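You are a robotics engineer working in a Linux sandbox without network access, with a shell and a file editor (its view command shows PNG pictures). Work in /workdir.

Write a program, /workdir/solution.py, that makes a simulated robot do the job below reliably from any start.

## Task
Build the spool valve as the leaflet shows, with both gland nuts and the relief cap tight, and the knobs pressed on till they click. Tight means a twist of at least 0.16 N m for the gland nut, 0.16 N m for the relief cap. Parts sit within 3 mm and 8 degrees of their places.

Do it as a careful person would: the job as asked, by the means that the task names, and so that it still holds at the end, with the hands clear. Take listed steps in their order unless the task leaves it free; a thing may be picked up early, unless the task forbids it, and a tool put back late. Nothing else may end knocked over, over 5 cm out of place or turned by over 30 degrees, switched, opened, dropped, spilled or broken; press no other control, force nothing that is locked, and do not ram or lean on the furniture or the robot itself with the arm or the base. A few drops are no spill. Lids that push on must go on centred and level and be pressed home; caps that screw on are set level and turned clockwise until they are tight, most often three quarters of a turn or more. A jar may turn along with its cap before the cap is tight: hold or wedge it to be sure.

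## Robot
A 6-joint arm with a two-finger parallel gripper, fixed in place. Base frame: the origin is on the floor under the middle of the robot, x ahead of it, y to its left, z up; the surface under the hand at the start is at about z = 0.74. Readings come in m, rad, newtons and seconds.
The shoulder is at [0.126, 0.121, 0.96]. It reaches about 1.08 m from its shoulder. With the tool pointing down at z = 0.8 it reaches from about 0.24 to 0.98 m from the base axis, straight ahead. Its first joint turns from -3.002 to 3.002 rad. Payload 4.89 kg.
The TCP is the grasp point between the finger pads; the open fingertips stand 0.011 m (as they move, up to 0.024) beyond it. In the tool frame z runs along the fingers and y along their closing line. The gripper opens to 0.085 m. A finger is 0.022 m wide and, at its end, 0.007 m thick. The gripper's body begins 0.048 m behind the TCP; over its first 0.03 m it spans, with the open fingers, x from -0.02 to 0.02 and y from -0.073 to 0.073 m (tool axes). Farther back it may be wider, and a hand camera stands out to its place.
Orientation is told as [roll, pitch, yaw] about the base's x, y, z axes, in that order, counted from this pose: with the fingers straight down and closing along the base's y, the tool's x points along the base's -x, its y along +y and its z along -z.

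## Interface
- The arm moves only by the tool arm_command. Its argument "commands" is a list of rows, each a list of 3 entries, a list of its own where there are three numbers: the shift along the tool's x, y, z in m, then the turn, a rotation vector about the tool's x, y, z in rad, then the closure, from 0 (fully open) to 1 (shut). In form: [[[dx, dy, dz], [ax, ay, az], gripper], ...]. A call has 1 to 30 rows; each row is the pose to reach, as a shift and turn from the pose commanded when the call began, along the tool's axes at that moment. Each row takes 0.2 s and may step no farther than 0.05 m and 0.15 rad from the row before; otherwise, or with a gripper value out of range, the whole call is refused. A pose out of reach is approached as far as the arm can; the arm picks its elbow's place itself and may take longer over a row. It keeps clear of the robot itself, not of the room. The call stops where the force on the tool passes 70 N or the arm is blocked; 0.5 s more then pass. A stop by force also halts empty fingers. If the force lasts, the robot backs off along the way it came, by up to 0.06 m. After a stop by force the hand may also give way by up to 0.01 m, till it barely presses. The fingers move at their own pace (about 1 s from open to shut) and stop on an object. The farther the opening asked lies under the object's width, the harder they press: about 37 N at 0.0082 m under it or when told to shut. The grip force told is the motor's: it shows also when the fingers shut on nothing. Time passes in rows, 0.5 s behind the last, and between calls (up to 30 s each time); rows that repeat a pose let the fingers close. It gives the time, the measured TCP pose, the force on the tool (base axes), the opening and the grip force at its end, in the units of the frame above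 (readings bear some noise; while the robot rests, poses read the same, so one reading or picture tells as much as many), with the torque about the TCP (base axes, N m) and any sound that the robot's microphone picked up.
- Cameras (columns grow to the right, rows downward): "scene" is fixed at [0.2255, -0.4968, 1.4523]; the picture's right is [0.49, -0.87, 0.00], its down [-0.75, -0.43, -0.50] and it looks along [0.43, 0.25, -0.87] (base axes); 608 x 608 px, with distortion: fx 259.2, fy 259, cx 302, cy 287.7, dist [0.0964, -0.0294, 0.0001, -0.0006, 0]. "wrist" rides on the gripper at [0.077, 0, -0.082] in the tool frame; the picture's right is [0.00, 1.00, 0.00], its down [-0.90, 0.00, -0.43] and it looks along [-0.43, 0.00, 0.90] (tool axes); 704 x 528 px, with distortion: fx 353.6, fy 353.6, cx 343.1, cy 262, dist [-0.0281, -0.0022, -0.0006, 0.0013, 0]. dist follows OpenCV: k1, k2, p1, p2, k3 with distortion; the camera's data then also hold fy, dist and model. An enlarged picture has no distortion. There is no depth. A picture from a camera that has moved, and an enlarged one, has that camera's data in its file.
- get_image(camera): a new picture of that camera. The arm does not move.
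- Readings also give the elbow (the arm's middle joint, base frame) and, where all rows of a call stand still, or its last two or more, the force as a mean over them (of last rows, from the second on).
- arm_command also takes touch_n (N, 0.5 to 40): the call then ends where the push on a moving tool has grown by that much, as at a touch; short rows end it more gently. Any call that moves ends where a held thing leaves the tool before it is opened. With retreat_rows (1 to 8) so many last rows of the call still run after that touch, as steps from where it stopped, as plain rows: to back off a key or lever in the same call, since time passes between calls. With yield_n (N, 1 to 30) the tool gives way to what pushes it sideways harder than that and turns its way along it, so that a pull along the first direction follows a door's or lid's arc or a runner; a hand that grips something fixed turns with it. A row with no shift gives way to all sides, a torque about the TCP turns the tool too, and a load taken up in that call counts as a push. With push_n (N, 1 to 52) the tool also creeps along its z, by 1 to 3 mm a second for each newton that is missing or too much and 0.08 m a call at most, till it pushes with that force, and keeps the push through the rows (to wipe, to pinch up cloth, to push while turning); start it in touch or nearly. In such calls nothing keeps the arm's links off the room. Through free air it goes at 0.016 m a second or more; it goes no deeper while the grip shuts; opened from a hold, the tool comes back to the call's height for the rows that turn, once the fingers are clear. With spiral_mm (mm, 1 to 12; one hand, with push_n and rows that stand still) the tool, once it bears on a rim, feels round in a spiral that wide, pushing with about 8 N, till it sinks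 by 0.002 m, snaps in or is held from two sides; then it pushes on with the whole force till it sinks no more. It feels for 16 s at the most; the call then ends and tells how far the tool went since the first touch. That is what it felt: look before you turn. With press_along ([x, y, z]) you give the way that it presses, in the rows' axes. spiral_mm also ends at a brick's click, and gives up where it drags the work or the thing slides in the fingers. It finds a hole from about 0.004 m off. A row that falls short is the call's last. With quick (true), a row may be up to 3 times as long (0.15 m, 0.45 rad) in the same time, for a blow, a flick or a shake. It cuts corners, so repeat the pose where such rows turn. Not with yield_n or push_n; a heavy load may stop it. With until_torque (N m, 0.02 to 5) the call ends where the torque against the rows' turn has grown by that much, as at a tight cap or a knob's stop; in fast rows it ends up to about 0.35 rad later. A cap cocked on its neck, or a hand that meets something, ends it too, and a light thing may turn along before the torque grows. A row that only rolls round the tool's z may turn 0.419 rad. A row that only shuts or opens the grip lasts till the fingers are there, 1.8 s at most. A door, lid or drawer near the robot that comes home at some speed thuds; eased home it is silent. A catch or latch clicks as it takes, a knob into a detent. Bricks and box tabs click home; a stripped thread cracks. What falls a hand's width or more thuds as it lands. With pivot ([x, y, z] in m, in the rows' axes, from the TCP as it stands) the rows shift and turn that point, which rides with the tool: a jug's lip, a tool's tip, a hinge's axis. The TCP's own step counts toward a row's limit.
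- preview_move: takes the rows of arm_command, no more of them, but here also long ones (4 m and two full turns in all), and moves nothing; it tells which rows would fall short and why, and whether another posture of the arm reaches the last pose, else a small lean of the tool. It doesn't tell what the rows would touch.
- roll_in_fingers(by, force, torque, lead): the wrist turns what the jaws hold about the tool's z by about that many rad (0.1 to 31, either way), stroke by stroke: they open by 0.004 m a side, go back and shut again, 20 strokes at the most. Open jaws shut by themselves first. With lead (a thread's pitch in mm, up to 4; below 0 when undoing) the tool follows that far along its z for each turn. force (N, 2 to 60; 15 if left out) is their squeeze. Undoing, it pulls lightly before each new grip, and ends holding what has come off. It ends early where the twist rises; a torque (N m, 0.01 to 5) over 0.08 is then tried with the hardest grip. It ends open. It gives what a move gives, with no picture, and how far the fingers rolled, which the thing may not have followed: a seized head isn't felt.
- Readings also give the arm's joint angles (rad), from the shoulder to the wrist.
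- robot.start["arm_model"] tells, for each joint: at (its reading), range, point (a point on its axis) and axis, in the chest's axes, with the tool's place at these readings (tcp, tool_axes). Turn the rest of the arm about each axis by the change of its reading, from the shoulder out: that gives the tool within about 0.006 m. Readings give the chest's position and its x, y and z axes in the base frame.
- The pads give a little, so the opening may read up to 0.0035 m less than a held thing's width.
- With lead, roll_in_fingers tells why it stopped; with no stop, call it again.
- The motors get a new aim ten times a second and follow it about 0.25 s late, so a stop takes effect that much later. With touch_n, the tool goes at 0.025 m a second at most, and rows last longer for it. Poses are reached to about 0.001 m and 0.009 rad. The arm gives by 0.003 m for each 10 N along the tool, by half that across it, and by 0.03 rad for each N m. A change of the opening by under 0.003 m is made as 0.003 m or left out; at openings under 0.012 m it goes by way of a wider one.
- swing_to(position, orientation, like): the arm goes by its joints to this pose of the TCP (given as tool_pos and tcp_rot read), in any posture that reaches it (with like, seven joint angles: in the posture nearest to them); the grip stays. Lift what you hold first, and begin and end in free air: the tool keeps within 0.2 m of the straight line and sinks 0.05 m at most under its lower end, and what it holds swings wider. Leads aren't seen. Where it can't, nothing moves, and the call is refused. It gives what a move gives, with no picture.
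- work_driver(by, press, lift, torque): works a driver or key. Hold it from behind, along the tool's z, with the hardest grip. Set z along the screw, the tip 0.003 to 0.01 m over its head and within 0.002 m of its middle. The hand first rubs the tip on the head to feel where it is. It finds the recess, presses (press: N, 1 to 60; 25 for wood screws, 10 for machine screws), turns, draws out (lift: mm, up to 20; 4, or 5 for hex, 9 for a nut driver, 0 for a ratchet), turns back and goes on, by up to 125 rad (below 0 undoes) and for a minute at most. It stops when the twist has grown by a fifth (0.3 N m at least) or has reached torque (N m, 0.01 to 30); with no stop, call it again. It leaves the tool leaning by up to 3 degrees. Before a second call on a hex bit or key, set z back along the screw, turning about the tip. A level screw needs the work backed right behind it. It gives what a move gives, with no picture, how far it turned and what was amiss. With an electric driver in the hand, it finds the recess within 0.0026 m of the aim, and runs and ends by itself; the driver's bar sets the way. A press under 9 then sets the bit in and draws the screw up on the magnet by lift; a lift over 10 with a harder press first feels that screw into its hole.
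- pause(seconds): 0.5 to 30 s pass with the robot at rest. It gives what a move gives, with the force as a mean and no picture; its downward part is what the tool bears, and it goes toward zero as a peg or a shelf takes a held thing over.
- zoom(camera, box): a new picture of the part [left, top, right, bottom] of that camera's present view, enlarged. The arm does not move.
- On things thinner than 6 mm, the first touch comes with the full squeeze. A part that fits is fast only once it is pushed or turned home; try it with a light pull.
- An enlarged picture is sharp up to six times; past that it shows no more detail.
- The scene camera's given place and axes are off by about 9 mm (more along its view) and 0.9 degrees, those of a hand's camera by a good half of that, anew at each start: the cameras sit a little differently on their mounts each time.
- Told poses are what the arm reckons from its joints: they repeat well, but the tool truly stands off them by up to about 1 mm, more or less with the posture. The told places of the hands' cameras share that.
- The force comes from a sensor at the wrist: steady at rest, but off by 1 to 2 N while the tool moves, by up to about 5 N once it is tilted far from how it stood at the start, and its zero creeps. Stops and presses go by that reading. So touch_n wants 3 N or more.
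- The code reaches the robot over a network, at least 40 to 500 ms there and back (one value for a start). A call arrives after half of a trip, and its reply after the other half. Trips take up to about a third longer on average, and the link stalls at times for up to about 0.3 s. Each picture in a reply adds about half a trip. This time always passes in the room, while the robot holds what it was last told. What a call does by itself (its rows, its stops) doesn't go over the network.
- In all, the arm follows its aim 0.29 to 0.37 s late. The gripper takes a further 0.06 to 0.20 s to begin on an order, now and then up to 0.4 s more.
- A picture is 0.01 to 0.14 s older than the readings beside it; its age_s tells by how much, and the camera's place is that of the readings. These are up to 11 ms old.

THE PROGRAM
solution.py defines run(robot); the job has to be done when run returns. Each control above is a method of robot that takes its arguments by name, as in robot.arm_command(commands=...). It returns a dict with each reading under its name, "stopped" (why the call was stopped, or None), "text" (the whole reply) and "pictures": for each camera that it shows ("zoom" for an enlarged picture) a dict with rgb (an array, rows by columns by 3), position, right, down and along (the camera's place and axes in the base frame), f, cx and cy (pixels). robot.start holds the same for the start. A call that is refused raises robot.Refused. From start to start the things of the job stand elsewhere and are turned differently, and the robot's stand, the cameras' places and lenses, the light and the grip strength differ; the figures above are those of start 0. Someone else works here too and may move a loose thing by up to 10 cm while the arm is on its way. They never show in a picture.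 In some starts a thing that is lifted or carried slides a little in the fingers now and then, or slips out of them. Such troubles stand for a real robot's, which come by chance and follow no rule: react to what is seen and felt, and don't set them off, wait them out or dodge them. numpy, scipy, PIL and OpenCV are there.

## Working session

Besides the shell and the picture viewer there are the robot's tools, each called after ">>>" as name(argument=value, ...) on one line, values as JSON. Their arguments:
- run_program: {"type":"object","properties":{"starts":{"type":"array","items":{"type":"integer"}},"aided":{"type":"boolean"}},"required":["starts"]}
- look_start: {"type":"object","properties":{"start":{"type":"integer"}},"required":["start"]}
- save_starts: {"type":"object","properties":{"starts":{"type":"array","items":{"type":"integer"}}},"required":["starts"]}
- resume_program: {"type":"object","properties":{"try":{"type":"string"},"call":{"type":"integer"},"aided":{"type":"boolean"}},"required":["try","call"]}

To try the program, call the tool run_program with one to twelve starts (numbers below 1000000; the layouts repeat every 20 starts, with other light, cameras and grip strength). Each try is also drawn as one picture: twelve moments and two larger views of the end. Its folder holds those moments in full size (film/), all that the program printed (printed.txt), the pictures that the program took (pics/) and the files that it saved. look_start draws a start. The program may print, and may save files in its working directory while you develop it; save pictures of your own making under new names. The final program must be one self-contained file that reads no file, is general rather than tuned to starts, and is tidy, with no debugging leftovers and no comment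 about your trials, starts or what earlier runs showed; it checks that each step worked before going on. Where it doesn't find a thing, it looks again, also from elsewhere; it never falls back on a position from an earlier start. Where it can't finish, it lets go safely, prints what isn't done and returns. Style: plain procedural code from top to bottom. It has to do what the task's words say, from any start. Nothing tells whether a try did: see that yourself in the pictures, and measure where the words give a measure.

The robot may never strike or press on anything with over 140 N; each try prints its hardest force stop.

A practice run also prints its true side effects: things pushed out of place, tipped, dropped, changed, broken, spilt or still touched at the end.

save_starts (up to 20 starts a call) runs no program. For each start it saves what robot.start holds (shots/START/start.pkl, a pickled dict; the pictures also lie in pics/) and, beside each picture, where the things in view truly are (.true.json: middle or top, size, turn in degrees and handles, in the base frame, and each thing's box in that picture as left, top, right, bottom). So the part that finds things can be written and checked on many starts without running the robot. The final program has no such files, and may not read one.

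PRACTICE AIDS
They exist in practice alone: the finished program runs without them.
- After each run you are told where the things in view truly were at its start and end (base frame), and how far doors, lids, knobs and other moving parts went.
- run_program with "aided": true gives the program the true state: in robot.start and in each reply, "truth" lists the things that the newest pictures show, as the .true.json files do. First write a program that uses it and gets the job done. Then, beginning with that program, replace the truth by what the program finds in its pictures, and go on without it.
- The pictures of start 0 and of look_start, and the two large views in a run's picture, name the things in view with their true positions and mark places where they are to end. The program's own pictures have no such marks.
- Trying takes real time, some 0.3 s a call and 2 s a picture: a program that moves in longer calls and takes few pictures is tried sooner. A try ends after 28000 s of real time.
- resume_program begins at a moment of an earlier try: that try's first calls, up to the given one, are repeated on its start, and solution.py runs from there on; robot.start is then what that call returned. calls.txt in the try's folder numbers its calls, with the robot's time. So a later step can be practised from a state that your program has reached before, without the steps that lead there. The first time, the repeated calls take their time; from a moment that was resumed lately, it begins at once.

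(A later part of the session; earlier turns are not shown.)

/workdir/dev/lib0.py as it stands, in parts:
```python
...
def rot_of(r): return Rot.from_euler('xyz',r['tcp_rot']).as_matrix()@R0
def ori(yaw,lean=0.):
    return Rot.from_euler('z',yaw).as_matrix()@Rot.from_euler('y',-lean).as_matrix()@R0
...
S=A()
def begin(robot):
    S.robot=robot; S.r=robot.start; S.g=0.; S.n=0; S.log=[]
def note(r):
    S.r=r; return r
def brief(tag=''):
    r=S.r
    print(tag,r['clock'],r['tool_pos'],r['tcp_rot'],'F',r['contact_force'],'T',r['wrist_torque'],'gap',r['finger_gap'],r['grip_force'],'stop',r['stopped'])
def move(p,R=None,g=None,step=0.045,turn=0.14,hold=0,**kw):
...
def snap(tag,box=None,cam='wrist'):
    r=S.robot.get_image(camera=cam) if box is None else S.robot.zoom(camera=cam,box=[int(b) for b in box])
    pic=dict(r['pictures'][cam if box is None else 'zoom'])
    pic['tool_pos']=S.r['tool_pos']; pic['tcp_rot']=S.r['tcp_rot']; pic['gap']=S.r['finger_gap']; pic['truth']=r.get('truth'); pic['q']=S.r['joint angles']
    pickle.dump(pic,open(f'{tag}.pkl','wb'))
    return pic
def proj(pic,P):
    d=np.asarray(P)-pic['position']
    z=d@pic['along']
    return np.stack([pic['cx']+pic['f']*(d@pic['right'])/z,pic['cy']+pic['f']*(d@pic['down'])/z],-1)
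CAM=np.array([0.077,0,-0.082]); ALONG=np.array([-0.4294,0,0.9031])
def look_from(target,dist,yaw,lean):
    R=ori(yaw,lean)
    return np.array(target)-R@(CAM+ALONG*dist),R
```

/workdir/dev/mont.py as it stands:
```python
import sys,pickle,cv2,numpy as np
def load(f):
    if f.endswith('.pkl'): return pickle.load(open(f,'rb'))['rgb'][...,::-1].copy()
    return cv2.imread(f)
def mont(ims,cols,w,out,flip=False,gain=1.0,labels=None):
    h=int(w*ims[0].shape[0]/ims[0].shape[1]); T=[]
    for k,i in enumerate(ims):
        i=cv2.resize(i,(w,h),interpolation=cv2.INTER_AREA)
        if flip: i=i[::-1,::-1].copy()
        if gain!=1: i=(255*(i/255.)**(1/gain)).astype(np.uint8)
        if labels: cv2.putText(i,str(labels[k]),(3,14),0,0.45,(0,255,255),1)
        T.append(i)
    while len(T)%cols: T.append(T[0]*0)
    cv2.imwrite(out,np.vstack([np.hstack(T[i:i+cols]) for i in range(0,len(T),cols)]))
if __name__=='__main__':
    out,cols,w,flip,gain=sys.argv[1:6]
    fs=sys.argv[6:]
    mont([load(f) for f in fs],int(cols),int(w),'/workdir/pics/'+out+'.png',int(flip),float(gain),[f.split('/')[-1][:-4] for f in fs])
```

View /workdir/pics/t.png

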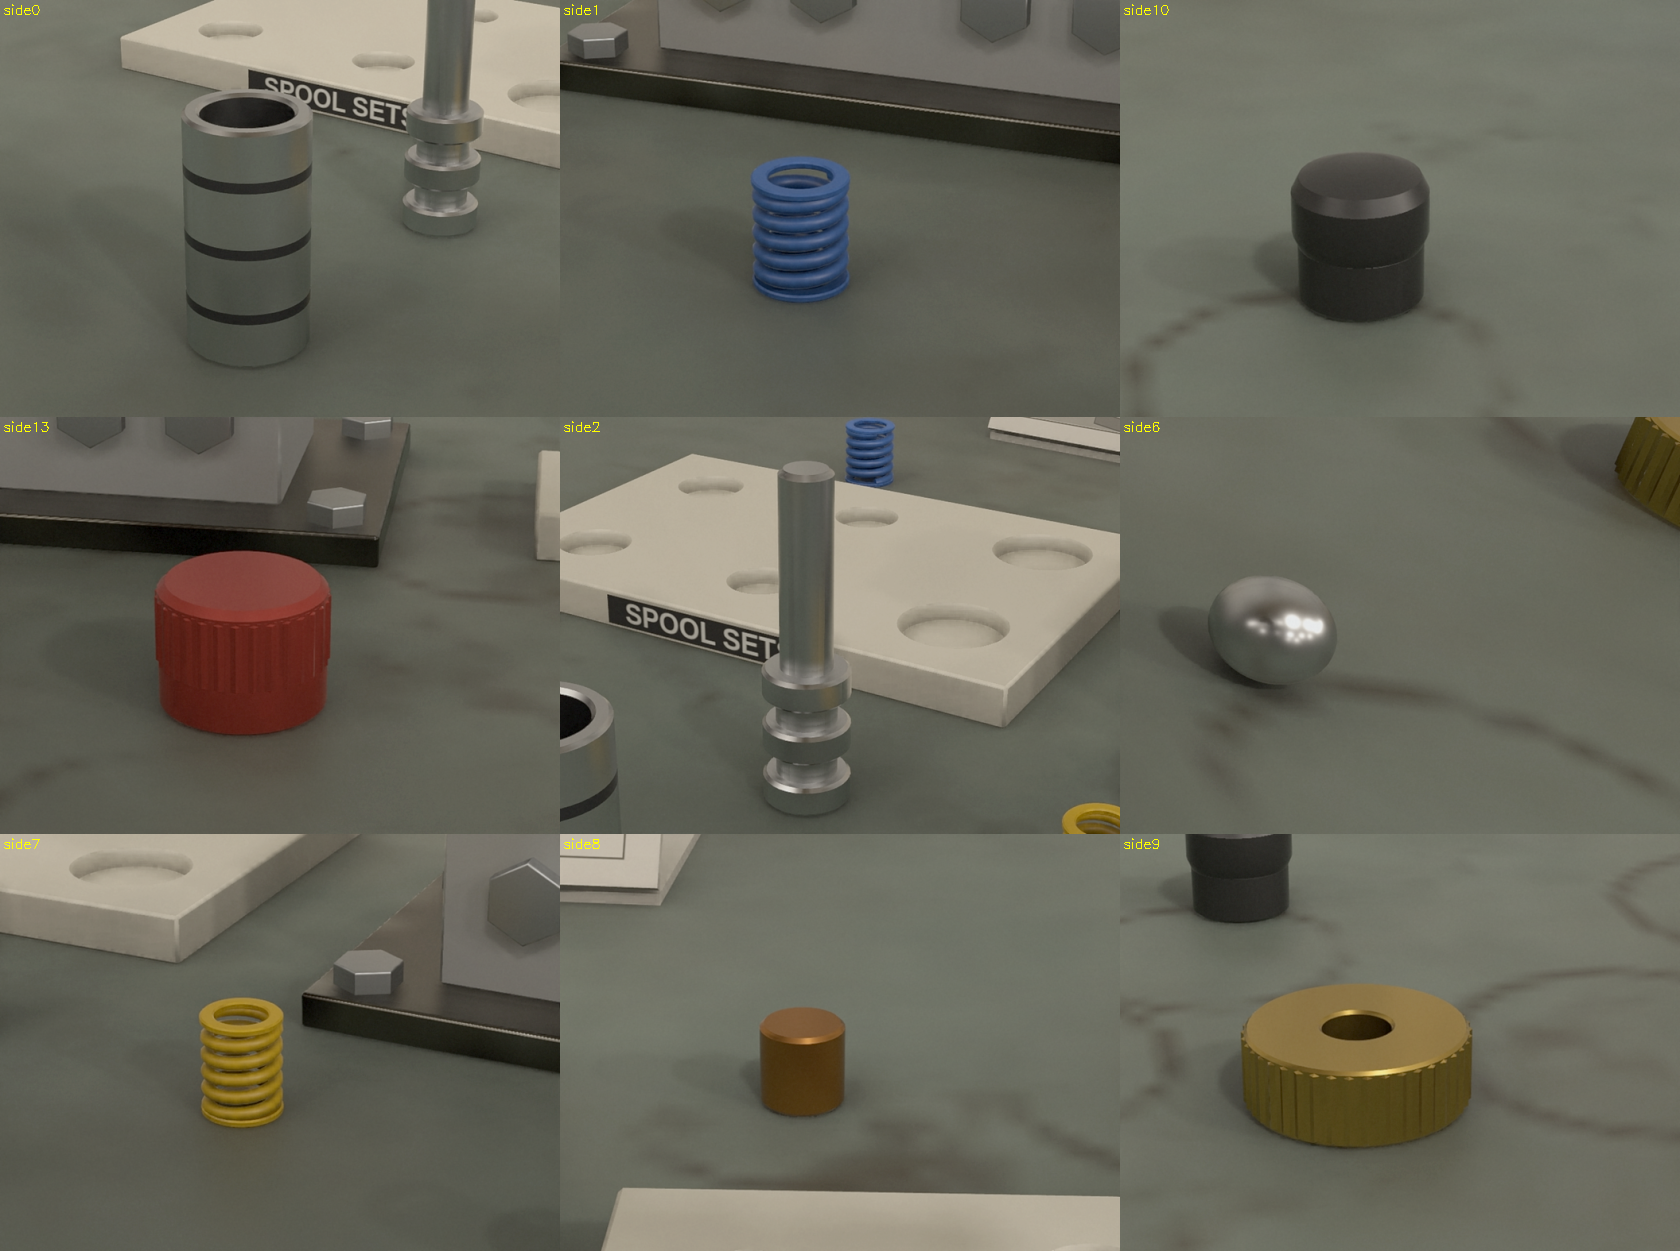

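View /workdir/pics/t2.png

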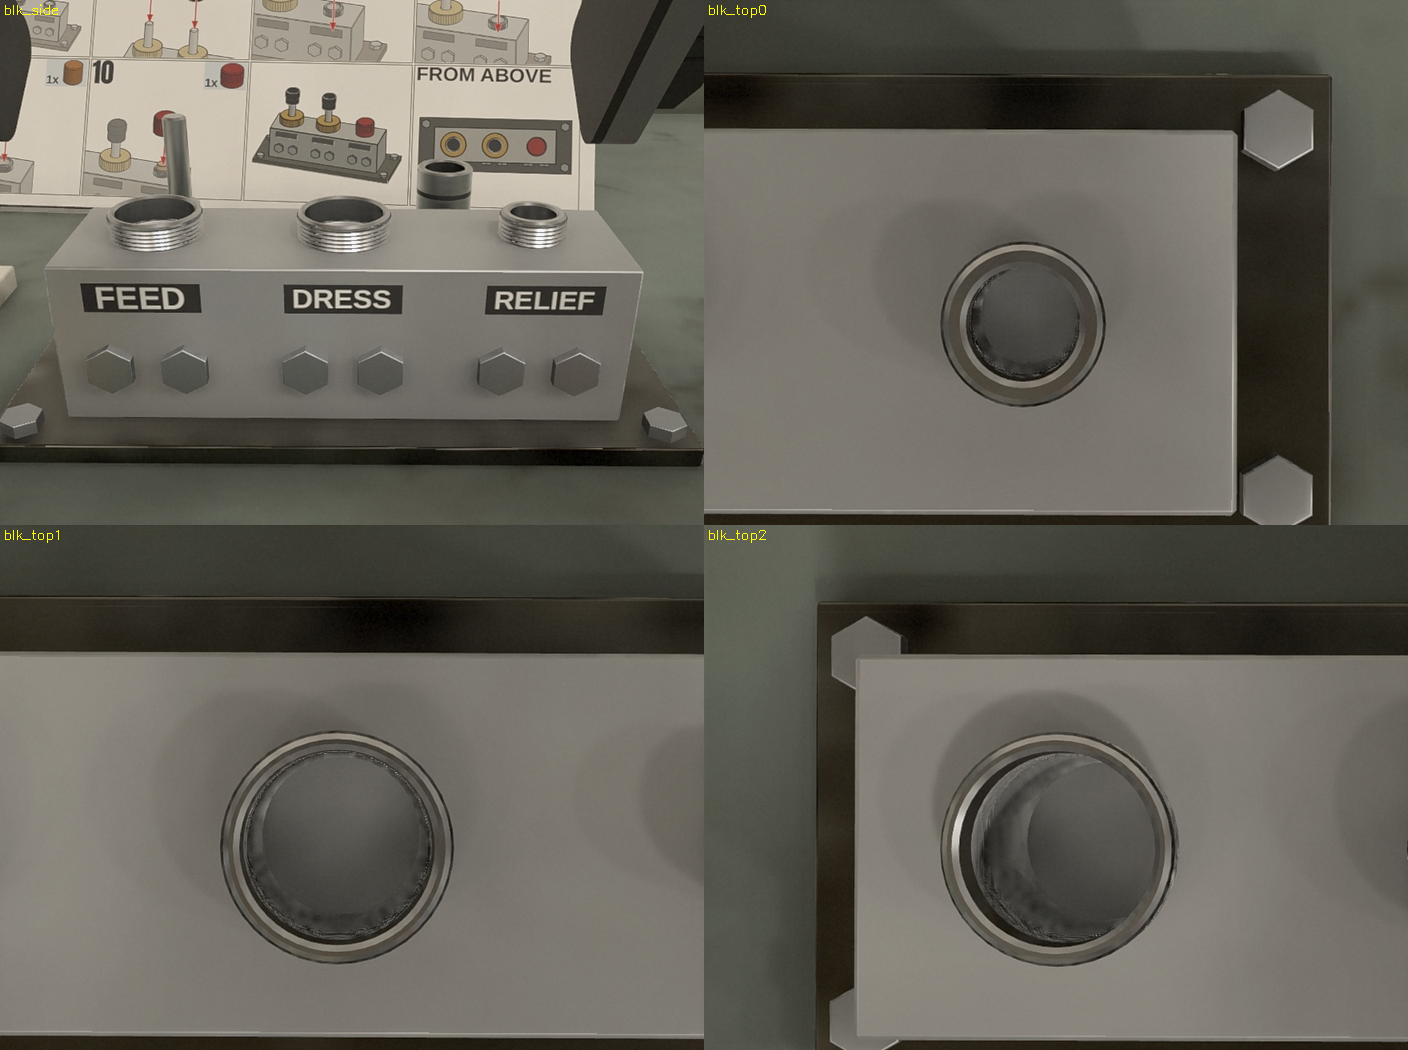

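```bash
cd /workdir/dev; cat >> lib0.py <<'E'
def zoom_at(tag,P,w,h=None):
    p0=np.array(S.r['tool_pos']);R=rot_of(S.r)
    pic=dict(position=p0+R@CAM,along=R@ALONG,right=R@np.array([0,1.,0]),down=R@np.array([-0.9031,0,-0.4294]),f=353.6,cx=343,cy=262)
    u,v=proj(pic,P); h=h or w*0.75
    u=np.clip(u,w/2,704-w/2); v=np.clip(v,h/2,528-h/2)
    return snap(tag,[u-w/2,v-h/2,u+w/2,v+h/2])
E
cat > e3.py <<'E'
def run(robot):
    begin(robot)
    c=np.array([0.6975,-0.40,0.815])
    k=0
    for yaw,lean,h in [(-.785,0,.2),(-.785,-.44,.22),(-.785,0.3,.22),(0.785,0,.22),(0.785,-.3,.25),(1.9,-0.2,.25),(-2.3,0,.22),(-2.3,-.3,.25),(-.785,0,.32),(-.785,0,.16)]:
        R=ori(yaw,lean)
        d=R@np.array([-0.2,0,0.98])
        p=c-d*h-R@CAM
        move(p,R,hold=2); brief()
        if S.r['text'].count('\n')>12: print(S.r['text'])
        zoom_at(f'v{k}',c,min(700,0.24*353/h),min(520,0.24*353/h)); k+=1
    p,R=look_from([0.362,-0.421,0.748],0.3,-0.86,0.7); move(p,R); print(S.r['text'],S.r.keys())
E
cat lib0.py e3.py > ../solution.py; cd ..; python3 -c "
import pickle,numpy as np
from scipy.spatial.transform import Rotation as Rot
R0=np.diag([-1.,1,-1])
for s in range(0,20,2):
    d=pickle.load(open(f'shots/{s}/start.pkl','rb')); w=d['pictures']['wrist']
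    R=Rot.from_euler('xyz',d['tcp_rot']).as_matrix()@R0
    print(s,(R.T@(w['position']-d['tool_pos'])).round(4),(R.T@w['along']).round(4),w['cx'],w['cy'],w.get('dist'),d['pictures']['scene'].get('dist'),d['pictures']['scene'].get('model'))
"
```

```text
0 [ 0.0769 -0.0012 -0.0818] [-4.294e-01  5.000e-04  9.031e-01] 343.1 262.0 [-0.0281 -0.0022 -0.0006  0.0013  0.    ] [ 0.0964 -0.0294  0.0001 -0.0006  0.    ] radial
2 [ 0.077   0.0007 -0.0817] [-4.289e-01  5.000e-04  9.033e-01] 343.1 262.0 [-0.0281 -0.0022 -0.0006  0.0013  0.    ] [ 0.0964 -0.0294  0.0001 -0.0006  0.    ] radial
4 [ 0.0763 -0.0004 -0.0817] [-0.4322  0.0017  0.9018] 343.1 262.0 [-0.0281 -0.0022 -0.0006  0.0013  0.    ] [ 0.0964 -0.0294  0.0001 -0.0006  0.    ] radial
6 [ 0.0768  0.0012 -0.0813] [-4.303e-01  9.000e-04  9.026e-01] 343.1 262.0 [-0.0281 -0.0022 -0.0006  0.0013  0.    ] [ 0.0964 -0.0294  0.0001 -0.0006  0.    ] radial
8 [ 0.0772 -0.0007 -0.0816] [-4.281e-01 -5.000e-04  9.037e-01] 343.1 262.0 [-0.0281 -0.0022 -0.0006  0.0013  0.    ] [ 0.0964 -0.0294  0.0001 -0.0006  0.    ] radial
10 [ 0.079   0.0005 -0.0811] [-0.4298  0.0019  0.9029] 343.1 262.0 [-0.0281 -0.0022 -0.0006  0.0013  0.    ] [ 0.0964 -0.0294  0.0001 -0.0006  0.    ] radial
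12 [ 0.0766  0.0006 -0.0815] [-4.289e-01 -5.000e-04  9.034e-01] 343.1 262.0 [-0.0281 -0.0022 -0.0006  0.0013  0.    ] [ 0.0964 -0.0294  0.0001 -0.0006  0.    ] radial
14 [ 0.0774 -0.0006 -0.0814] [-4.314e-01  5.000e-04  9.021e-01] 343.1 262.0 [-0.0281 -0.0022 -0.0006  0.0013  0.    ] [ 0.0964 -0.0294  0.0001 -0.0006  0.    ] radial
16 [ 0.0771  0.0003 -0.0816] [-0.4293  0.0012  0.9032] 343.1 262.0 [-0.0281 -0.0022 -0.0006  0.0013  0.    ] [ 0.0964 -0.0294  0.0001 -0.0006  0.    ] radial
18 [ 0.0769 -0.0005 -0.0814] [-0.4295  0.0021  0.9031] 343.1 262.0 [-0.0281 -0.0022 -0.0006  0.0013  0.    ] [ 0.0964 -0.0294  0.0001 -0.0006  0.    ] radial
```

>>> run_program(starts=[0])

```text
start 0: the program ran to its end; ended at 31 s after 21 calls; force stops 0; side effects: none; picture: runs/005_start0/film.png
truly, at the start (base frame, m): valve sleeve middle [0.712, -0.147, 0.768], turned 147.0 degrees; spool spring middle [0.615, -0.294, 0.751], turned -78.0 degrees; stemmed spool middle [0.764, -0.209, 0.779], turned 173.0 degrees; valve sleeve middle [0.735, -0.523, 0.768], turned 73.0 degrees; spool spring middle [0.981, -0.288, 0.751], turned -180.0 degrees; stemmed spool middle [0.837, -0.43, 0.779], turned -155.0 degrees; steel ball middle [0.362, -0.421, 0.748], turned -17.0 degrees; relief spring middle [0.707, -0.255, 0.75], turned 48.0 degrees; bronze plunger middle [0.6, -0.58, 0.748], turned -101.0 degrees; gland nut middle [0.403, -0.639, 0.747], turned 167.0 degrees; spool knob middle [0.487, -0.713, 0.753], turned 175.0 degrees; gland nut middle [0.33, -0.545, 0.747], turned 49.0 degrees; spool knob middle [0.278, -0.635, 0.753], turned 115.0 degrees; relief cap middle [0.526, -0.393, 0.752], turned -85.0 degrees
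truly, at the end (base frame, m): valve sleeve middle [0.712, -0.147, 0.768], turned 147.0 degrees; spool spring middle [0.615, -0.294, 0.751], turned -78.0 degrees; stemmed spool middle [0.764, -0.209, 0.779], turned 173.0 degrees; valve sleeve middle [0.735, -0.523, 0.768], turned 73.0 degrees; spool spring middle [0.981, -0.288, 0.751], turned -180.0 degrees; stemmed spool middle [0.837, -0.43, 0.779], turned -155.0 degrees; steel ball middle [0.362, -0.421, 0.748], turned -17.0 degrees; relief spring middle [0.707, -0.255, 0.75], turned 48.0 degrees; bronze plunger middle [0.6, -0.58, 0.748], turned -101.0 degrees; gland nut middle [0.403, -0.639, 0.747], turned 167.0 degrees; spool knob middle [0.487, -0.713, 0.753], turned 175.0 degrees; gland nut middle [0.33, -0.545, 0.747], turned 49.0 degrees; spool knob middle [0.278, -0.635, 0.753], turned 115.0 degrees; relief cap middle [0.526, -0.393, 0.752], turned -85.0 degrees; relief board middle [0.511, -0.556, 0.746], turned -135.0 degrees
 3.0 [0.7231, -0.427, 0.9289] [0.0, 0.0, -0.784] F [-0.4, 0.1, 0.4] T [-0.01, -0.06, -0.02] gap 0.0852 0.0 stop None
 4.8 [0.7474, -0.4497, 0.924] [0.002, 0.295, -0.782] F [0.1, 0.0, 0.7] T [0.0, -0.04, 0.01] gap 0.0852 0.0 stop None
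 7.4 [0.6917, -0.3942, 0.9523] [0.0, -0.295, -0.792] F [-0.4, -0.6, -0.3] T [0.03, -0.08, 0.03] gap 0.0852 0.1 stop None
 11.2 [0.721, -0.3771, 0.9487] [0.002, 0.0, 0.787] F [-0.2, -0.8, 0.0] T [0.1, -0.04, -0.01] gap 0.0852 0.0 stop None
 13.3 [0.7496, -0.3469, 0.9631] [-0.003, 0.302, 0.783] F [-0.1, -0.4, -0.2] T [0.05, -0.05, -0.01] gap 0.0852 0.1 stop None
 16.5 [0.6786, -0.3443, 0.9694] [-0.003, 0.201, 1.902] F [0.5, -0.5, -0.1] T [0.04, 0.05, -0.03] gap 0.0852 0.1 stop None
 18.4 [0.6786, -0.3619, 0.9642] [0.037, 0.164, 2.36] F [-0.4, -0.1, -0.3] T [-0.01, -0.07, 0.01] gap 0.0852 0.2 stop None
 19.7 [0.6792, -0.3613, 0.9644] [0.037, 0.164, 2.358] F [-0.4, -0.5, -0.1] T [0.03, -0.06, 0.0] gap 0.0852 0.1 stop None
 25.8 [0.7072, -0.4094, 1.0462] [-0.004, -0.002, -0.782] F [-0.3, -0.4, -0.2] T [0.06, -0.06, 0.0] gap 0.0852 0.1 stop None
 28.0 [0.7287, -0.431, 0.8898] [0.005, 0.004, -0.782] F [-0.1, -0.1, 0.6] T [0.02, -0.01, 0.03] gap 0.0852 0.1 stop None
clock: 31.1
tool_pos: [0.3164, -0.3138, 0.8637]
tcp_rot: [-0.005, -0.618, -0.848]
contact_force: [-0.8, -0.9, -0.7]
wrist_torque: [-0.02, -0.15, 0.12]
finger_gap: 0.0852
grip_force: 0.1
joint angles: [-1.431, 0.063, 0.0, 2.779, 3.377, 1.251, -0.492]
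elbow: [0.071, -0.0249, 1.3841]
out of reach, approached as far as the arm can: row 10 (row 10: the arm would meet the robot's body; short by 0.017 m and 0.017 rad)
joints allow a turn about the tool's z of: [3.491, -2.443]
chest position: [0.0001, 0.0, 0.96]
chest axes: [[1.0, 0.0, 0.0], [0.0, 1.0, 0.0], [0.0, 0.0, 1.0]] dict_keys(['stopped', 'text', 'clock', 'tool_pos', 'tcp_rot', 'contact_force', 'wrist_torque', 'finger_gap', 'grip_force', 'joint angles', 'elbow', 'out of reach, approached as far as the arm can', "joints allow a turn about the tool's z of", 'chest position', 'chest axes', 'pictures'])
```

```bash
cd /workdir; python3 dev/mont.py t 4 440 0 1.4 runs/005_start0/v[0-9].pkl; python3 -c "
import pickle,numpy as np
from scipy.spatial.transform import Rotation as Rot
R0=np.diag([-1.,1,-1])
for s in range(10):
    w=pickle.load(open(f'runs/005_start0/v{s}.pkl','rb'))
    R=Rot.from_euler('xyz',w['tcp_rot']).as_matrix()@R0
    print(s,(R.T@(w['position']-w['tool_pos'])).round(4),(R.T@w['along']).round(4),(R.T@w['right']).round(4),w['f'],w['rgb'].shape)
"
```

```text
0 [ 0.0765 -0.0005 -0.0817] [-4.304e-01  5.000e-04  9.026e-01] [9.0000e-04 1.0001e+00 0.0000e+00] 427.5 (525, 704, 3)
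1 [ 0.0766 -0.0006 -0.0817] [-4.289e-01 -7.000e-04  9.033e-01] [3.e-04 1.e+00 9.e-04] 471.0 (525, 704, 3)
2 [ 0.0759 -0.0005 -0.0815] [-0.4299 -0.0013  0.903 ] [-1.0e-04  1.0e+00  1.3e-03] 471.0 (525, 704, 3)
3 [ 0.0774 -0.0006 -0.0821] [-4.294e-01  3.000e-04  9.032e-01] [-3.e-04  1.e+00 -5.e-04] 471.0 (525, 704, 3)
4 [ 0.0776 -0.0003 -0.0814] [-4.301e-01  2.000e-04  9.029e-01] [1.9000e-03 1.0001e+00 6.0000e-04] 536.2 (525, 704, 3)
5 [ 0.0779  0.0001 -0.0815] [-0.4311  0.0011  0.9023] [ 1.0e-04  1.0e+00 -1.1e-03] 536.3 (525, 704, 3)
6 [ 0.0775  0.0005 -0.0817] [-4.314e-01  1.000e-04  9.022e-01] [-9.000e-04  9.999e-01 -6.000e-04] 470.3 (525, 704, 3)
7 [ 0.0775  0.0002 -0.0814] [-4.315e-01  8.000e-04  9.021e-01] [ 6.e-04  1.e+00 -5.e-04] 539.7 (525, 704, 3)
8 [ 0.0763 -0.0006 -0.0817] [-4.290e-01  5.000e-04  9.033e-01] [ 7.e-04  1.e+00 -1.e-04] 693.0 (525, 704, 3)
9 [ 0.0761 -0.0007 -0.0815] [-0.4306 -0.      0.9026] [1.e-03 1.e+00 5.e-04] 343.0 (525, 704, 3)
```

View /workdir/pics/t.png

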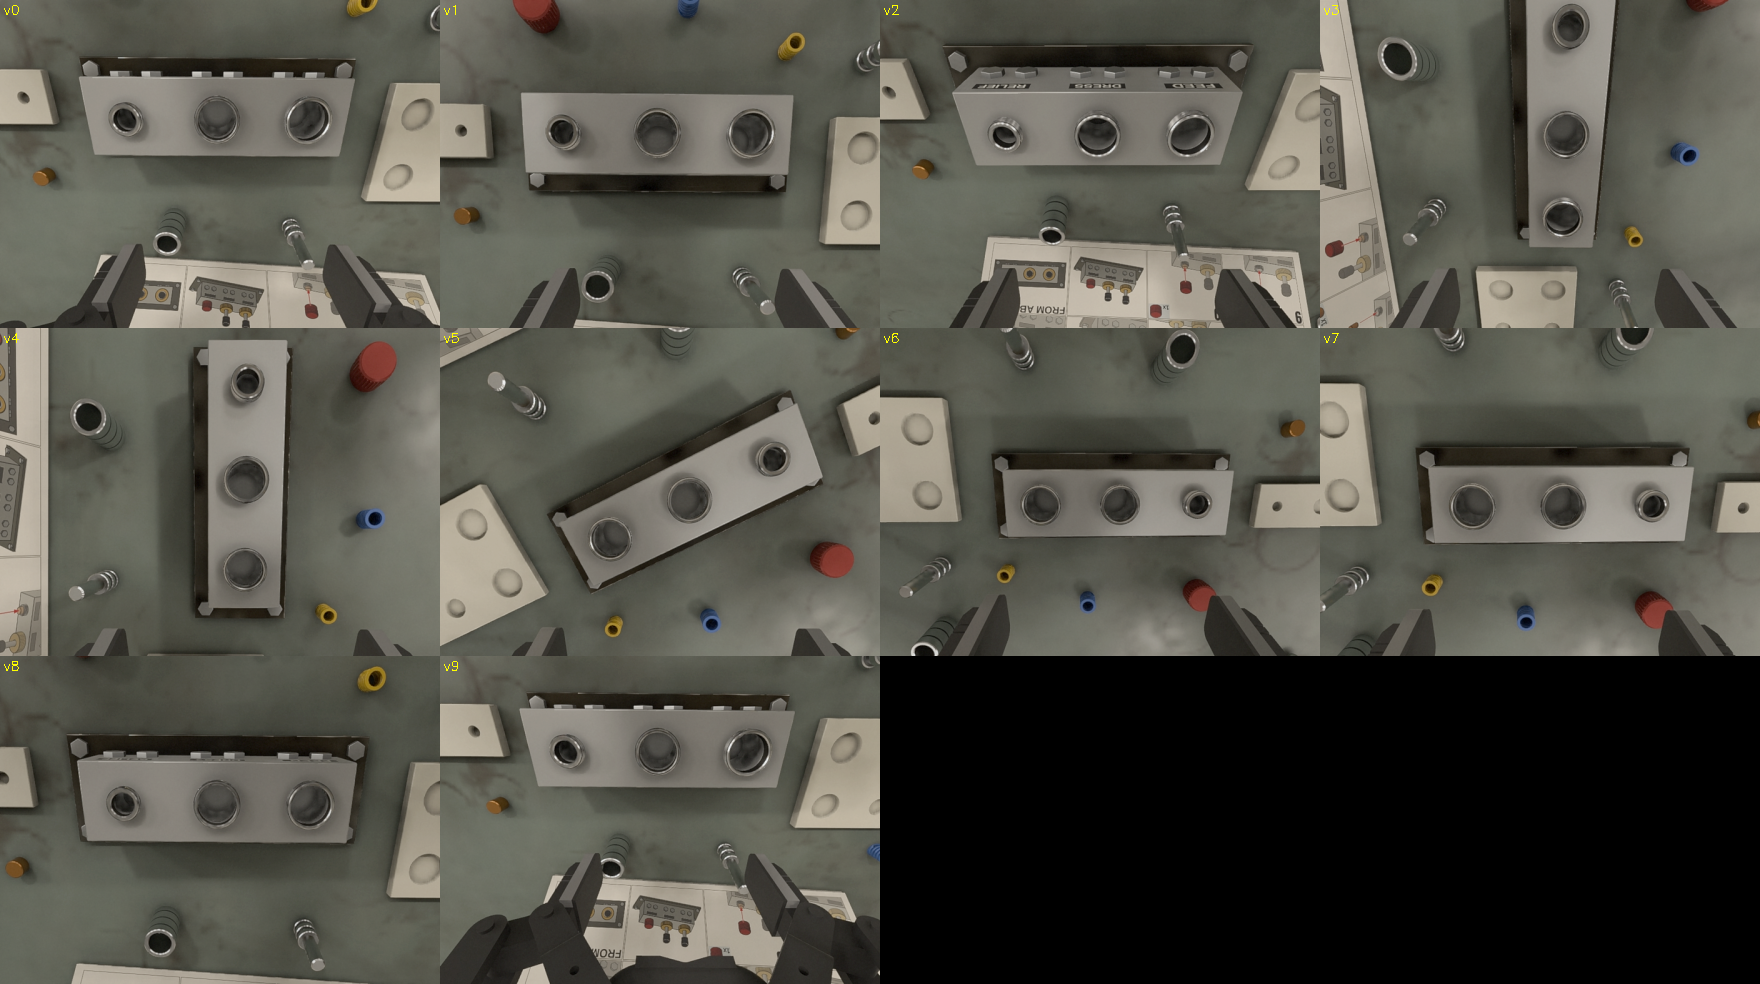

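```bash
cd /workdir/dev; cat > g1.py <<'E'
import numpy as np,cv2,pickle
from scipy.spatial.transform import Rotation as Rot
from scipy.optimize import least_squares, minimize
from scipy.ndimage import map_coordinates
R0=np.diag([-1.,1,-1])
MC=np.array([[0,1.,0],[-0.9031,0,-0.4294],[-0.4294,0,0.9031]]); CAM=np.array([0.077,0,-0.082])
def cam(p,d=np.zeros(6),mode=0):
    A=np.array([p['right'],p['down'],p['along']]); c=np.array(p['position'])
    if mode>=1:
        R=A.T@MC
        c=np.array(p['tool_pos'])+R@CAM if mode==1 else 2*c-(np.array(p['tool_pos'])+R@CAM)
    u,_,vt=np.linalg.svd(A); A=u@vt
    return c+A.T@d[:3], Rot.from_rotvec(d[3:]).as_matrix().T@A
def proj(p,P,d=np.zeros(6),mode=0):
    c,A=cam(p,d,mode); q=(P-c)@A.T
    return np.stack([p['cx']+p['f']*q[...,0]/q[...,2],p['cy']+p['f']*q[...,1]/q[...,2]],-1)
def samp(g,uv): return map_coordinates(g,[uv[...,1],uv[...,0]],order=1,mode='nearest')
def polar(p,g,c,rs,d):
    th=np.linspace(0,2*np.pi,120,endpoint=False)
    P=c+np.stack([rs[:,None]*np.cos(th),rs[:,None]*np.sin(th),0*rs[:,None]*th],-1)
    return samp(g,proj(p,P,d))
if __name__=='__main__':
  V=[pickle.load(open(f'../runs/005_start0/v{s}.pkl','rb')) for s in range(10)]
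  G=[cv2.GaussianBlur(np.log(cv2.cvtColor(p['rgb'],cv2.COLOR_RGB2GRAY).astype(np.float32)+20),(0,0),0.7) for p in V]
  N=np.array([[0.6975+k*0.0509,-0.40+k*0.0509,0.815] for k in (-1,0,1)])
  d=np.zeros(6)
  RR=[np.arange(0.008,0.0135,0.0002)]+[np.arange(0.014,0.0185,0.0002)]*2
  for it in range(3):
    obs=[]
    for i,(p,g) in enumerate(zip(V,G)):
        for k in range(3):
            def sc(x):
                a=polar(p,g,N[k]+[x[0],x[1],0],RR[k],d)
                return -np.sum(np.abs(np.diff(a,axis=0)).mean(1)**2)
            w=0.014 if it==0 else 0.001
            xs=np.linspace(-w,w,29 if it==0 else 9)
            b=min(((sc((x,y)),x,y) for x in xs for y in xs))
            r=minimize(sc,b[1:],method='Nelder-Mead',options=dict(xatol=1e-5,fatol=1e-7,initial_simplex=np.array(b[1:])+np.array([[0,0],[3e-4,0],[0,3e-4]])))
            obs.append((i,k,proj(p,N[k]+[*r.x,0],d)))
    for mode in (2,1,0):
        def res(x): return np.concatenate([(proj(V[i],x[6+3*k:9+3*k],x[:6],mode)-uv)/V[i]['f']*np.linalg.norm(V[i]['position']-N[k])*1000 for i,k,uv in obs])
        r=least_squares(res,np.r_[d,N.ravel()],loss='soft_l1',f_scale=0.3)
        print(it,mode,'rms mm',np.sqrt(np.mean(r.fun**2)),np.median(abs(r.fun)),(r.x[:6]*1000).round(2))
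    d=r.x[:6];N=r.x[6:].reshape(3,3); print(N,np.linalg.norm(np.diff(N,axis=0),axis=1))
  print(r.fun.reshape(-1,6).round(2))
  pickle.dump((d,N),open('cal0.pkl','wb'))
E
python3 g1.py
```

```text
0 2 rms mm 5.993303842122333 0.9903946525926 [-14.03  -1.85  -4.64  -9.52  -3.05 155.89]
0 1 rms mm 5.984755378922235 0.9799175880701703 [-13.42  -4.35   8.08  -8.1   -3.99 157.13]
0 0 rms mm 5.987558103749309 1.0239376257759092 [-13.8   -3.23   2.29  -8.8   -3.17 157.05]
[[ 0.63247041 -0.43461659  0.81754721]
 [ 0.68339599 -0.39698719  0.81082994]
 [ 0.75986243 -0.35388424  0.75927925]] [0.06367502 0.10179614]
1 2 rms mm 3.210652844437197 0.6131873851044118 [-15.63  -1.26  -6.31  -8.17   1.84 151.37]
1 1 rms mm 3.089896764432413 0.6548216160948812 [-15.51  -3.2    1.79  -7.56  -1.57 171.13]
1 0 rms mm 3.145765069522858 0.6221894710733463 [-1.554e+01 -2.070e+00 -2.400e+00 -7.530e+00  1.500e-01  1.604e+02]
[[ 0.63069009 -0.43474209  0.81770853]
 [ 0.68241241 -0.39715087  0.81037036]
 [ 0.76659746 -0.35141015  0.74502045]] [0.06435951 0.11597391]
2 2 rms mm 2.1078950728816377 0.6280488552204223 [-13.78   1.62 -10.86  -3.71   1.85 105.3 ]
2 1 rms mm 2.0177334219805036 0.6634085043939597 [-13.5   -0.26  -2.31  -2.73  -1.34 120.4 ]
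2 0 rms mm 2.080979996522827 0.6557754365802844 [-13.57   1.03  -7.38  -2.83   0.55 109.49]
[[ 0.63132043 -0.43906265  0.81870437]
 [ 0.68195357 -0.39798418  0.81092354]
 [ 0.76887467 -0.34546612  0.73316676]] [0.06566351 0.12790442]
[[-0.92  0.4   0.22  0.38 -0.22  0.22]
 [ 0.28 -1.42  0.3  -0.66  0.09  1.16]
 [-0.75  2.57 -0.41 -2.24  4.29  6.98]
 [ 1.94 -0.21  1.09 -0.39 -0.4  -1.28]
 [-0.12  1.26  0.05  0.65  2.64 -0.92]
 [-1.97  1.42 -0.72  0.71  4.7   2.13]
 [-0.39 -0.11  0.92 -0.08  0.16 -0.13]
 [-0.49 -0.55  0.62 -0.5  -0.32 -0.4 ]
 [-1.6   2.63 -3.17  0.38  9.75 -0.77]
 [-0.64 -0.67  1.36  0.27  0.06 -2.04]]
```

```bash
cd /workdir/dev; python3 - <<'E'
import re
s=open('g1.py').read()
s=s.replace("  d=np.zeros(6)\n  RR","""  man={0:[(125,119),(217,118),(308,119)],1:[(123,132),(218,133),(311,133)],3:[(251,25),(246,134),(242,216)],6:[(317,175),(239,176),(160,176)],8:[(124,148),(216,147),(310,148)]}
  def res(x): return np.concatenate([proj(V[i],x[6+3*k:9+3*k],x[:6])-np.array(m[k])*1.6 for i,m in man.items() for k in range(3)]+[x[:6]*100])
  r=least_squares(res,np.r_[np.zeros(6),N.ravel()]); d=r.x[:6];N=r.x[6:].reshape(3,3); print(d,N,np.abs(r.fun).max())
  RR""").replace("0.014 if it==0","0.003 if it==0").replace("29 if it","13 if it")
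open('g1.py','w').write(s)
E
python3 g1.py
```

```text
[-0.00820945  0.00286781 -0.00292016  0.00078975  0.00533232 -0.00175744] [[ 0.63605537 -0.44726973  0.81305432]
 [ 0.68281812 -0.39992572  0.80939708]
 [ 0.73048325 -0.35248035  0.80897953]] 1.710335984542212
0 2 rms mm 0.3746324984257998 0.14018351102638305 [ -6.65   2.76 -11.31  -6.07   4.25 -25.24]
0 1 rms mm 0.3401435514272905 0.1257336770223294 [-7.39  2.28 -7.36 -3.26  2.36 -6.16]
0 0 rms mm 0.3366042641159796 0.10634793891337041 [ -7.05   2.53  -9.2   -4.52   3.48 -15.94]
[[ 0.63507127 -0.44880413  0.81620538]
 [ 0.6823426  -0.40034538  0.81397107]
 [ 0.72971639 -0.35210715  0.81539729]] [0.06773345 0.06762571]
1 2 rms mm 0.2784187831035367 0.1326738715665634 [ -6.79   2.65 -11.07  -6.15   5.   -25.52]
1 1 rms mm 0.26445208276450066 0.10243921143682885 [-7.46  2.22 -7.24 -3.32  3.33 -8.8 ]
1 0 rms mm 0.2434708927212466 0.09504703648821644 [ -7.13   2.46  -9.08  -4.57   4.18 -17.06]
[[ 0.63512425 -0.44888412  0.81623729]
 [ 0.68229566 -0.4003932   0.81481523]
 [ 0.72961209 -0.35209744  0.81530069]] [0.06766487 0.06761331]
2 2 rms mm 0.33811397704814966 0.12155841075433509 [ -6.72   2.7  -11.25  -6.19   4.64 -25.31]
2 1 rms mm 0.2993807971898585 0.10887943092770998 [-7.42  2.26 -7.34 -3.34  2.8  -7.26]
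2 0 rms mm 0.2963527954391028 0.09511258595248925 [ -7.09   2.49  -9.18  -4.6    3.86 -16.52]
[[ 0.63508989 -0.4488418   0.81628628]
 [ 0.68229937 -0.40035409  0.81396989]
 [ 0.72965265 -0.35209776  0.81536518]] [0.0677138  0.06762362]
[[-0.07  0.1  -0.2   1.34 -0.02  0.31]
 [-0.03 -0.1  -0.02 -0.41  0.04  0.02]
 [ 0.13 -0.13 -0.01 -0.94 -0.24 -0.12]
 [ 0.02  0.14  0.38  0.12  0.05 -0.25]
 [-0.06 -0.1  -0.03  0.1   0.13 -0.01]
 [-0.01 -0.09 -0.24 -0.12 -0.16  0.06]
 [ 0.13  0.1   0.02  0.05  0.11  0.26]
 [ 0.03 -0.21 -0.05 -0.04 -0.06 -0.05]
 [ 0.09 -0.16 -0.23  1.2   0.18  0.04]
 [ 0.01  0.01  0.04 -0.05  0.09  0.09]]
```

```bash
cd /workdir/dev; cat > g2.py <<'E'
from g1 import *
d,N=pickle.load(open('cal0.pkl','rb')); N[:,2]=0.8155
out=[]
for f,k in (('004_start0/blk_top0',0),('004_start0/blk_top1',1),('005_start0/v9',2),('005_start0/v0',1),('005_start0/v2',1),('005_start0/v2',0)):
    p=pickle.load(open(f'../runs/{f}.pkl','rb'))
    xs=np.arange(-0.022,0.022,0.0001)
    P=N[k]+np.stack([xs[None,:]+0*xs[:,None],xs[:,None]+0*xs[None,:],0*xs[:,None]*xs[None,:]],-1)
    uv=proj(p,P,d).astype(np.float32)
    im=cv2.remap(p['rgb'][...,::-1],uv[...,0],uv[...,1],cv2.INTER_CUBIC); out.append(im)
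    if 'top' in f:
        g=cv2.cvtColor(p['rgb'],cv2.COLOR_RGB2GRAY).astype(np.float32)
        rs=np.arange(0.007,0.020,0.0001)
        sc=lambda x:-np.sum(np.abs(np.diff(polar(p,g,N[k]+[x[0],x[1],0],rs,d),axis=0)).mean(1)**2)
        r=minimize(sc,[0,0],method='Nelder-Mead',options=dict(xatol=1e-6,initial_simplex=np.array([[0,0],[3e-4,0],[0,3e-4]])))
        a=np.abs(np.diff(polar(p,g,N[k]+[*r.x,0],rs,d),axis=0)).mean(1)
        print(r.x,[(round(rs[i]*1000+.05,2),round(float(a[i]),1)) for i in range(1,len(a)-1) if a[i]>a[i-1] and a[i]>=a[i+1] and a[i]>2])
cv2.imwrite('../pics/t.png',(255*(np.vstack([np.hstack(out[:3]),np.hstack(out[3:])])/255.)**.75).astype(np.uint8))
E
python3 g2.py
```

```text
[-0.00055658  0.00098285] [(np.float64(7.25), 3.2), (np.float64(7.65), 4.4), (np.float64(8.25), 20.5), (np.float64(9.15), 13.5), (np.float64(10.75), 16.2), (np.float64(11.55), 22.5), (np.float64(11.95), 21.8)]
[0.00053601 0.00077316] [(np.float64(12.75), 3.9), (np.float64(13.15), 6.5), (np.float64(13.45), 7.4), (np.float64(13.85), 5.3), (np.float64(14.15), 23.7), (np.float64(15.15), 15.3), (np.float64(15.75), 15.9), (np.float64(16.55), 21.9), (np.float64(16.95), 22.1)]
```

View /workdir/pics/t.png

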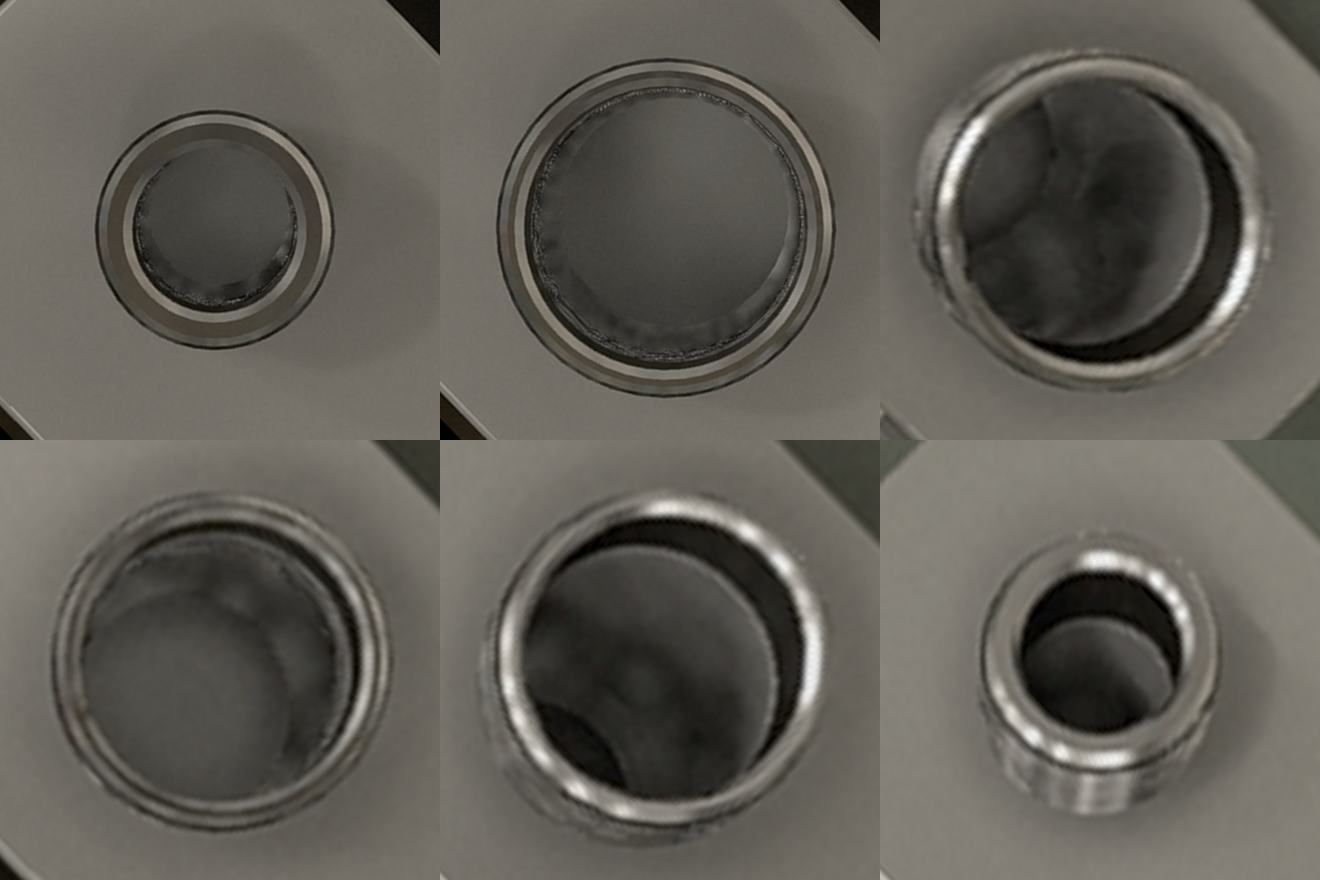

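```bash
cd /workdir/dev; cat >> lib0.py <<'E'
def ext(gap): return 0.011+np.sqrt(0.0575**2-(gap/2-0.0057)**2)-0.044
def clo(gap): return float(np.clip(1-gap/0.0852,0,1))
def here(): return np.array(S.r['tool_pos'])
def goto(p,R=None,g=None,n=2):
    move(p,R,g,hold=1)
    for i in range(n):
        if np.linalg.norm(here()-p)<0.0003: break
        move(p,R,hold=1)
def grip(g,n=1):
    S.g=g; note(S.robot.arm_command(commands=[[[0,0,0],[0,0,0],float(g)]]*n))
def down(d,f,step=0.005,**kw):
    n=int(min(30,np.ceil(d/step)))
    note(S.robot.arm_command(commands=[[[0,0,d*(i+1)/n],[0,0,0],float(S.g)] for i in range(n)],touch_n=f,**kw))
def extra():
    ks=('stopped','text','clock','tool_pos','tcp_rot','contact_force','wrist_torque','finger_gap','grip_force','joint angles','elbow','chest position','chest axes','pictures','truth',"joints allow a turn about the tool's z of")
    e={k:v for k,v in S.r.items() if k not in ks}
    if e: print('     ',e)
def B(t): brief(t); extra()
def truth(name):
    r=S.robot.get_image(camera='scene')
    return [t for t in r['truth'] if t['name']==name]
NK=np.array([[0.6351,-0.4481,0.8158],[0.6823,-0.3997,0.8158],[0.7296,-0.3514,0.8158]])
YB=-0.785
def pick(c,dia,tipz,yaw=YB):
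    R=ori(yaw); z=tipz+ext(dia)
    move([*here()[:2],max(here()[2],0.93)]); move([c[0],c[1],0.93],R,clo(dia+0.02))
    goto(np.array([c[0],c[1],z]),R); B('at part')
    grip(clo(dia-0.009),3); B('gripped')
    move([c[0],c[1],0.95],R); 
E
cat > e4.py <<'E'
def run(robot):
    begin(robot)
    T=robot.start['truth']
    R=ori(YB)
    move([0.55,-0.3,0.85],R)
    for gap in (0.0852,0.05,0.028,0.0):
        move([0.53,-0.31,0.775],R,clo(gap),hold=5); B('gap')
        down(0.03,4,0.002); B('touch')
    pick(T[0]['centre'],0.028,0.796-0.014); snap('h0'); 
    zb=ext(0.028)+0.042
    move([*NK[2][:2],0.95],ori(YB+np.pi/2)); goto(NK[2]+[0,0,zb+0.004],ori(YB+np.pi/2)); B('above'); snap('h1'); snap('h1z',[240,230,440,380])
    for i in range(6):
        down(0.007,6,0.002); B('down')
        if S.r['stopped']: break
    snap('h2z',[240,230,440,380])
E
cat lib0.py e4.py > ../solution.py
```

```text
(no output)
```

>>> run_program(starts=[0], aided=true)

```text
start 0: the program ran to its end; ended at 51 s after 30 calls; force stops 0; side effects: sv sleeve0 is still touched; picture: runs/006_start0/film.png
truly, at the start (base frame, m): valve sleeve middle [0.712, -0.147, 0.768], turned 147.0 degrees; spool spring middle [0.615, -0.294, 0.751], turned -78.0 degrees; stemmed spool middle [0.764, -0.209, 0.779], turned 173.0 degrees; valve sleeve middle [0.735, -0.523, 0.768], turned 73.0 degrees; spool spring middle [0.981, -0.288, 0.751], turned -180.0 degrees; stemmed spool middle [0.837, -0.43, 0.779], turned -155.0 degrees; steel ball middle [0.362, -0.421, 0.748], turned -17.0 degrees; relief spring middle [0.707, -0.255, 0.75], turned 48.0 degrees; bronze plunger middle [0.6, -0.58, 0.748], turned -101.0 degrees; gland nut middle [0.403, -0.639, 0.747], turned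 167.0 degrees; spool knob middle [0.487, -0.713, 0.753], turned 175.0 degrees; gland nut middle [0.33, -0.545, 0.747], turned 49.0 degrees; spool knob middle [0.278, -0.635, 0.753], turned 115.0 degrees; relief cap middle [0.526, -0.393, 0.752], turned -85.0 degrees
truly, at the end (base frame, m): valve sleeve middle [0.731, -0.351, 0.807], turned -123.0 degrees; spool spring middle [0.615, -0.294, 0.751], turned -78.0 degrees; valve sleeve middle [0.735, -0.523, 0.768], turned 73.0 degrees; stemmed spool middle [0.837, -0.43, 0.779], turned -155.0 degrees; steel ball middle [0.362, -0.421, 0.748], turned -17.0 degrees; relief spring middle [0.707, -0.255, 0.75], turned 48.0 degrees; bronze plunger middle [0.6, -0.58, 0.748], turned -101.0 degrees; gland nut middle [0.403, -0.639, 0.747], turned 167.0 degrees; spool knob middle [0.487, -0.713, 0.753], turned 175.0 degrees; gland nut middle [0.33, -0.545, 0.747], turned 49.0 degrees; spool knob middle [0.278, -0.635, 0.753], turned 115.0 degrees; relief cap middle [0.526, -0.393, 0.752], turned -85.0 degrees; spool board middle [0.888, -0.244, 0.746], turned -135.0 degrees; leaflet middle [0.924, -0.561, 0.873], turned -139.0 degrees; relief board middle [0.511, -0.556, 0.746], turned -135.0 degrees
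 "the force on the tool changed by as much as was asked; the commanded pose now lies on the row's line, as far along as the tool got"}
gap 14.9 [0.5302, -0.3095, 0.7746] [0.0, -0.003, -0.784] F [-0.4, -0.2, 0.0] T [0.03, -0.08, 0.0] gap 0.0284 0.1 stop None
      {'mean force': [-0.46, -0.43, -0.01]}
touch 17.3 [0.5303, -0.3097, 0.7632] [0.0, -0.002, -0.784] F [-0.1, -0.5, 0.9] T [0.06, -0.06, 0.01] gap 0.0284 0.1 stop stopped in row 9: the force on the tool changed by as much as was asked; the commanded pose now lies on the row's line, as far along as the tool got
      {'stopped in row 9': "the force on the tool changed by as much as was asked; the commanded pose now lies on the row's line, as far along as the tool got"}
gap 19.3 [0.5294, -0.3101, 0.775] [0.002, 0.006, -0.783] F [-0.1, 0.0, -0.3] T [-0.01, -0.05, -0.01] gap 0.0 26.6 stop None
      {'mean force': [-0.17, -0.2, -0.29]}
touch 21.6 [0.5295, -0.3103, 0.7633] [0.002, 0.006, -0.783] F [0.1, -0.3, 0.9] T [0.03, -0.02, 0.01] gap 0.0 26.7 stop stopped in row 8: the force on the tool changed by as much as was asked; the commanded pose now lies on the row's line, as far along as the tool got
      {'stopped in row 8': "the force on the tool changed by as much as was asked; the commanded pose now lies on the row's line, as far along as the tool got"}
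at part 29.3 [0.7111, -0.1469, 0.8052] [-0.005, 0.002, -0.785] F [0.1, -0.2, 0.6] T [0.05, 0.01, 0.0] gap 0.048 0.1 stop None
gripped 31.4 [0.7111, -0.1469, 0.8052] [-0.005, 0.002, -0.785] F [-0.3, -0.1, 0.6] T [0.0, -0.04, 0.01] gap 0.028 29.6 stop None
      {'mean force': [-0.15, -0.19, 0.58]}
above 40.4 [0.73, -0.3513, 0.886] [0.003, 0.0, 0.788] F [-0.2, 0.3, -0.8] T [-0.05, -0.03, 0.01] gap 0.028 29.5 stop None
down 42.5 [0.7296, -0.3519, 0.8795] [-0.002, 0.002, 0.789] F [1.4, -2.7, 0.1] T [-0.12, -0.19, -0.01] gap 0.028 29.8 stop None
down 44.2 [0.7296, -0.3521, 0.8724] [-0.002, 0.002, 0.789] F [1.3, -2.2, 0.0] T [-0.15, -0.09, 0.01] gap 0.028 29.5 stop None
down 45.8 [0.7297, -0.3519, 0.8655] [-0.002, 0.002, 0.789] F [1.3, -2.6, 0.2] T [-0.12, -0.12, 0.01] gap 0.028 30.1 stop None
down 47.5 [0.7296, -0.3519, 0.8581] [0.002, 0.0, 0.789] F [0.7, -1.3, -1.0] T [-0.04, -0.07, 0.03] gap 0.028 29.6 stop None
down 49.1 [0.7298, -0.3519, 0.8516] [-0.002, 0.0, 0.789] F [1.1, -3.3, 0.2] T [-0.06, -0.16, -0.02] gap 0.028 30.0 stop None
down 50.7 [0.7296, -0.352, 0.8444] [0.002, 0.0, 0.789] F [1.1, -1.6, -0.1] T [-0.02, -0.11, 0.01] gap 0.028 29.4 stop None
```

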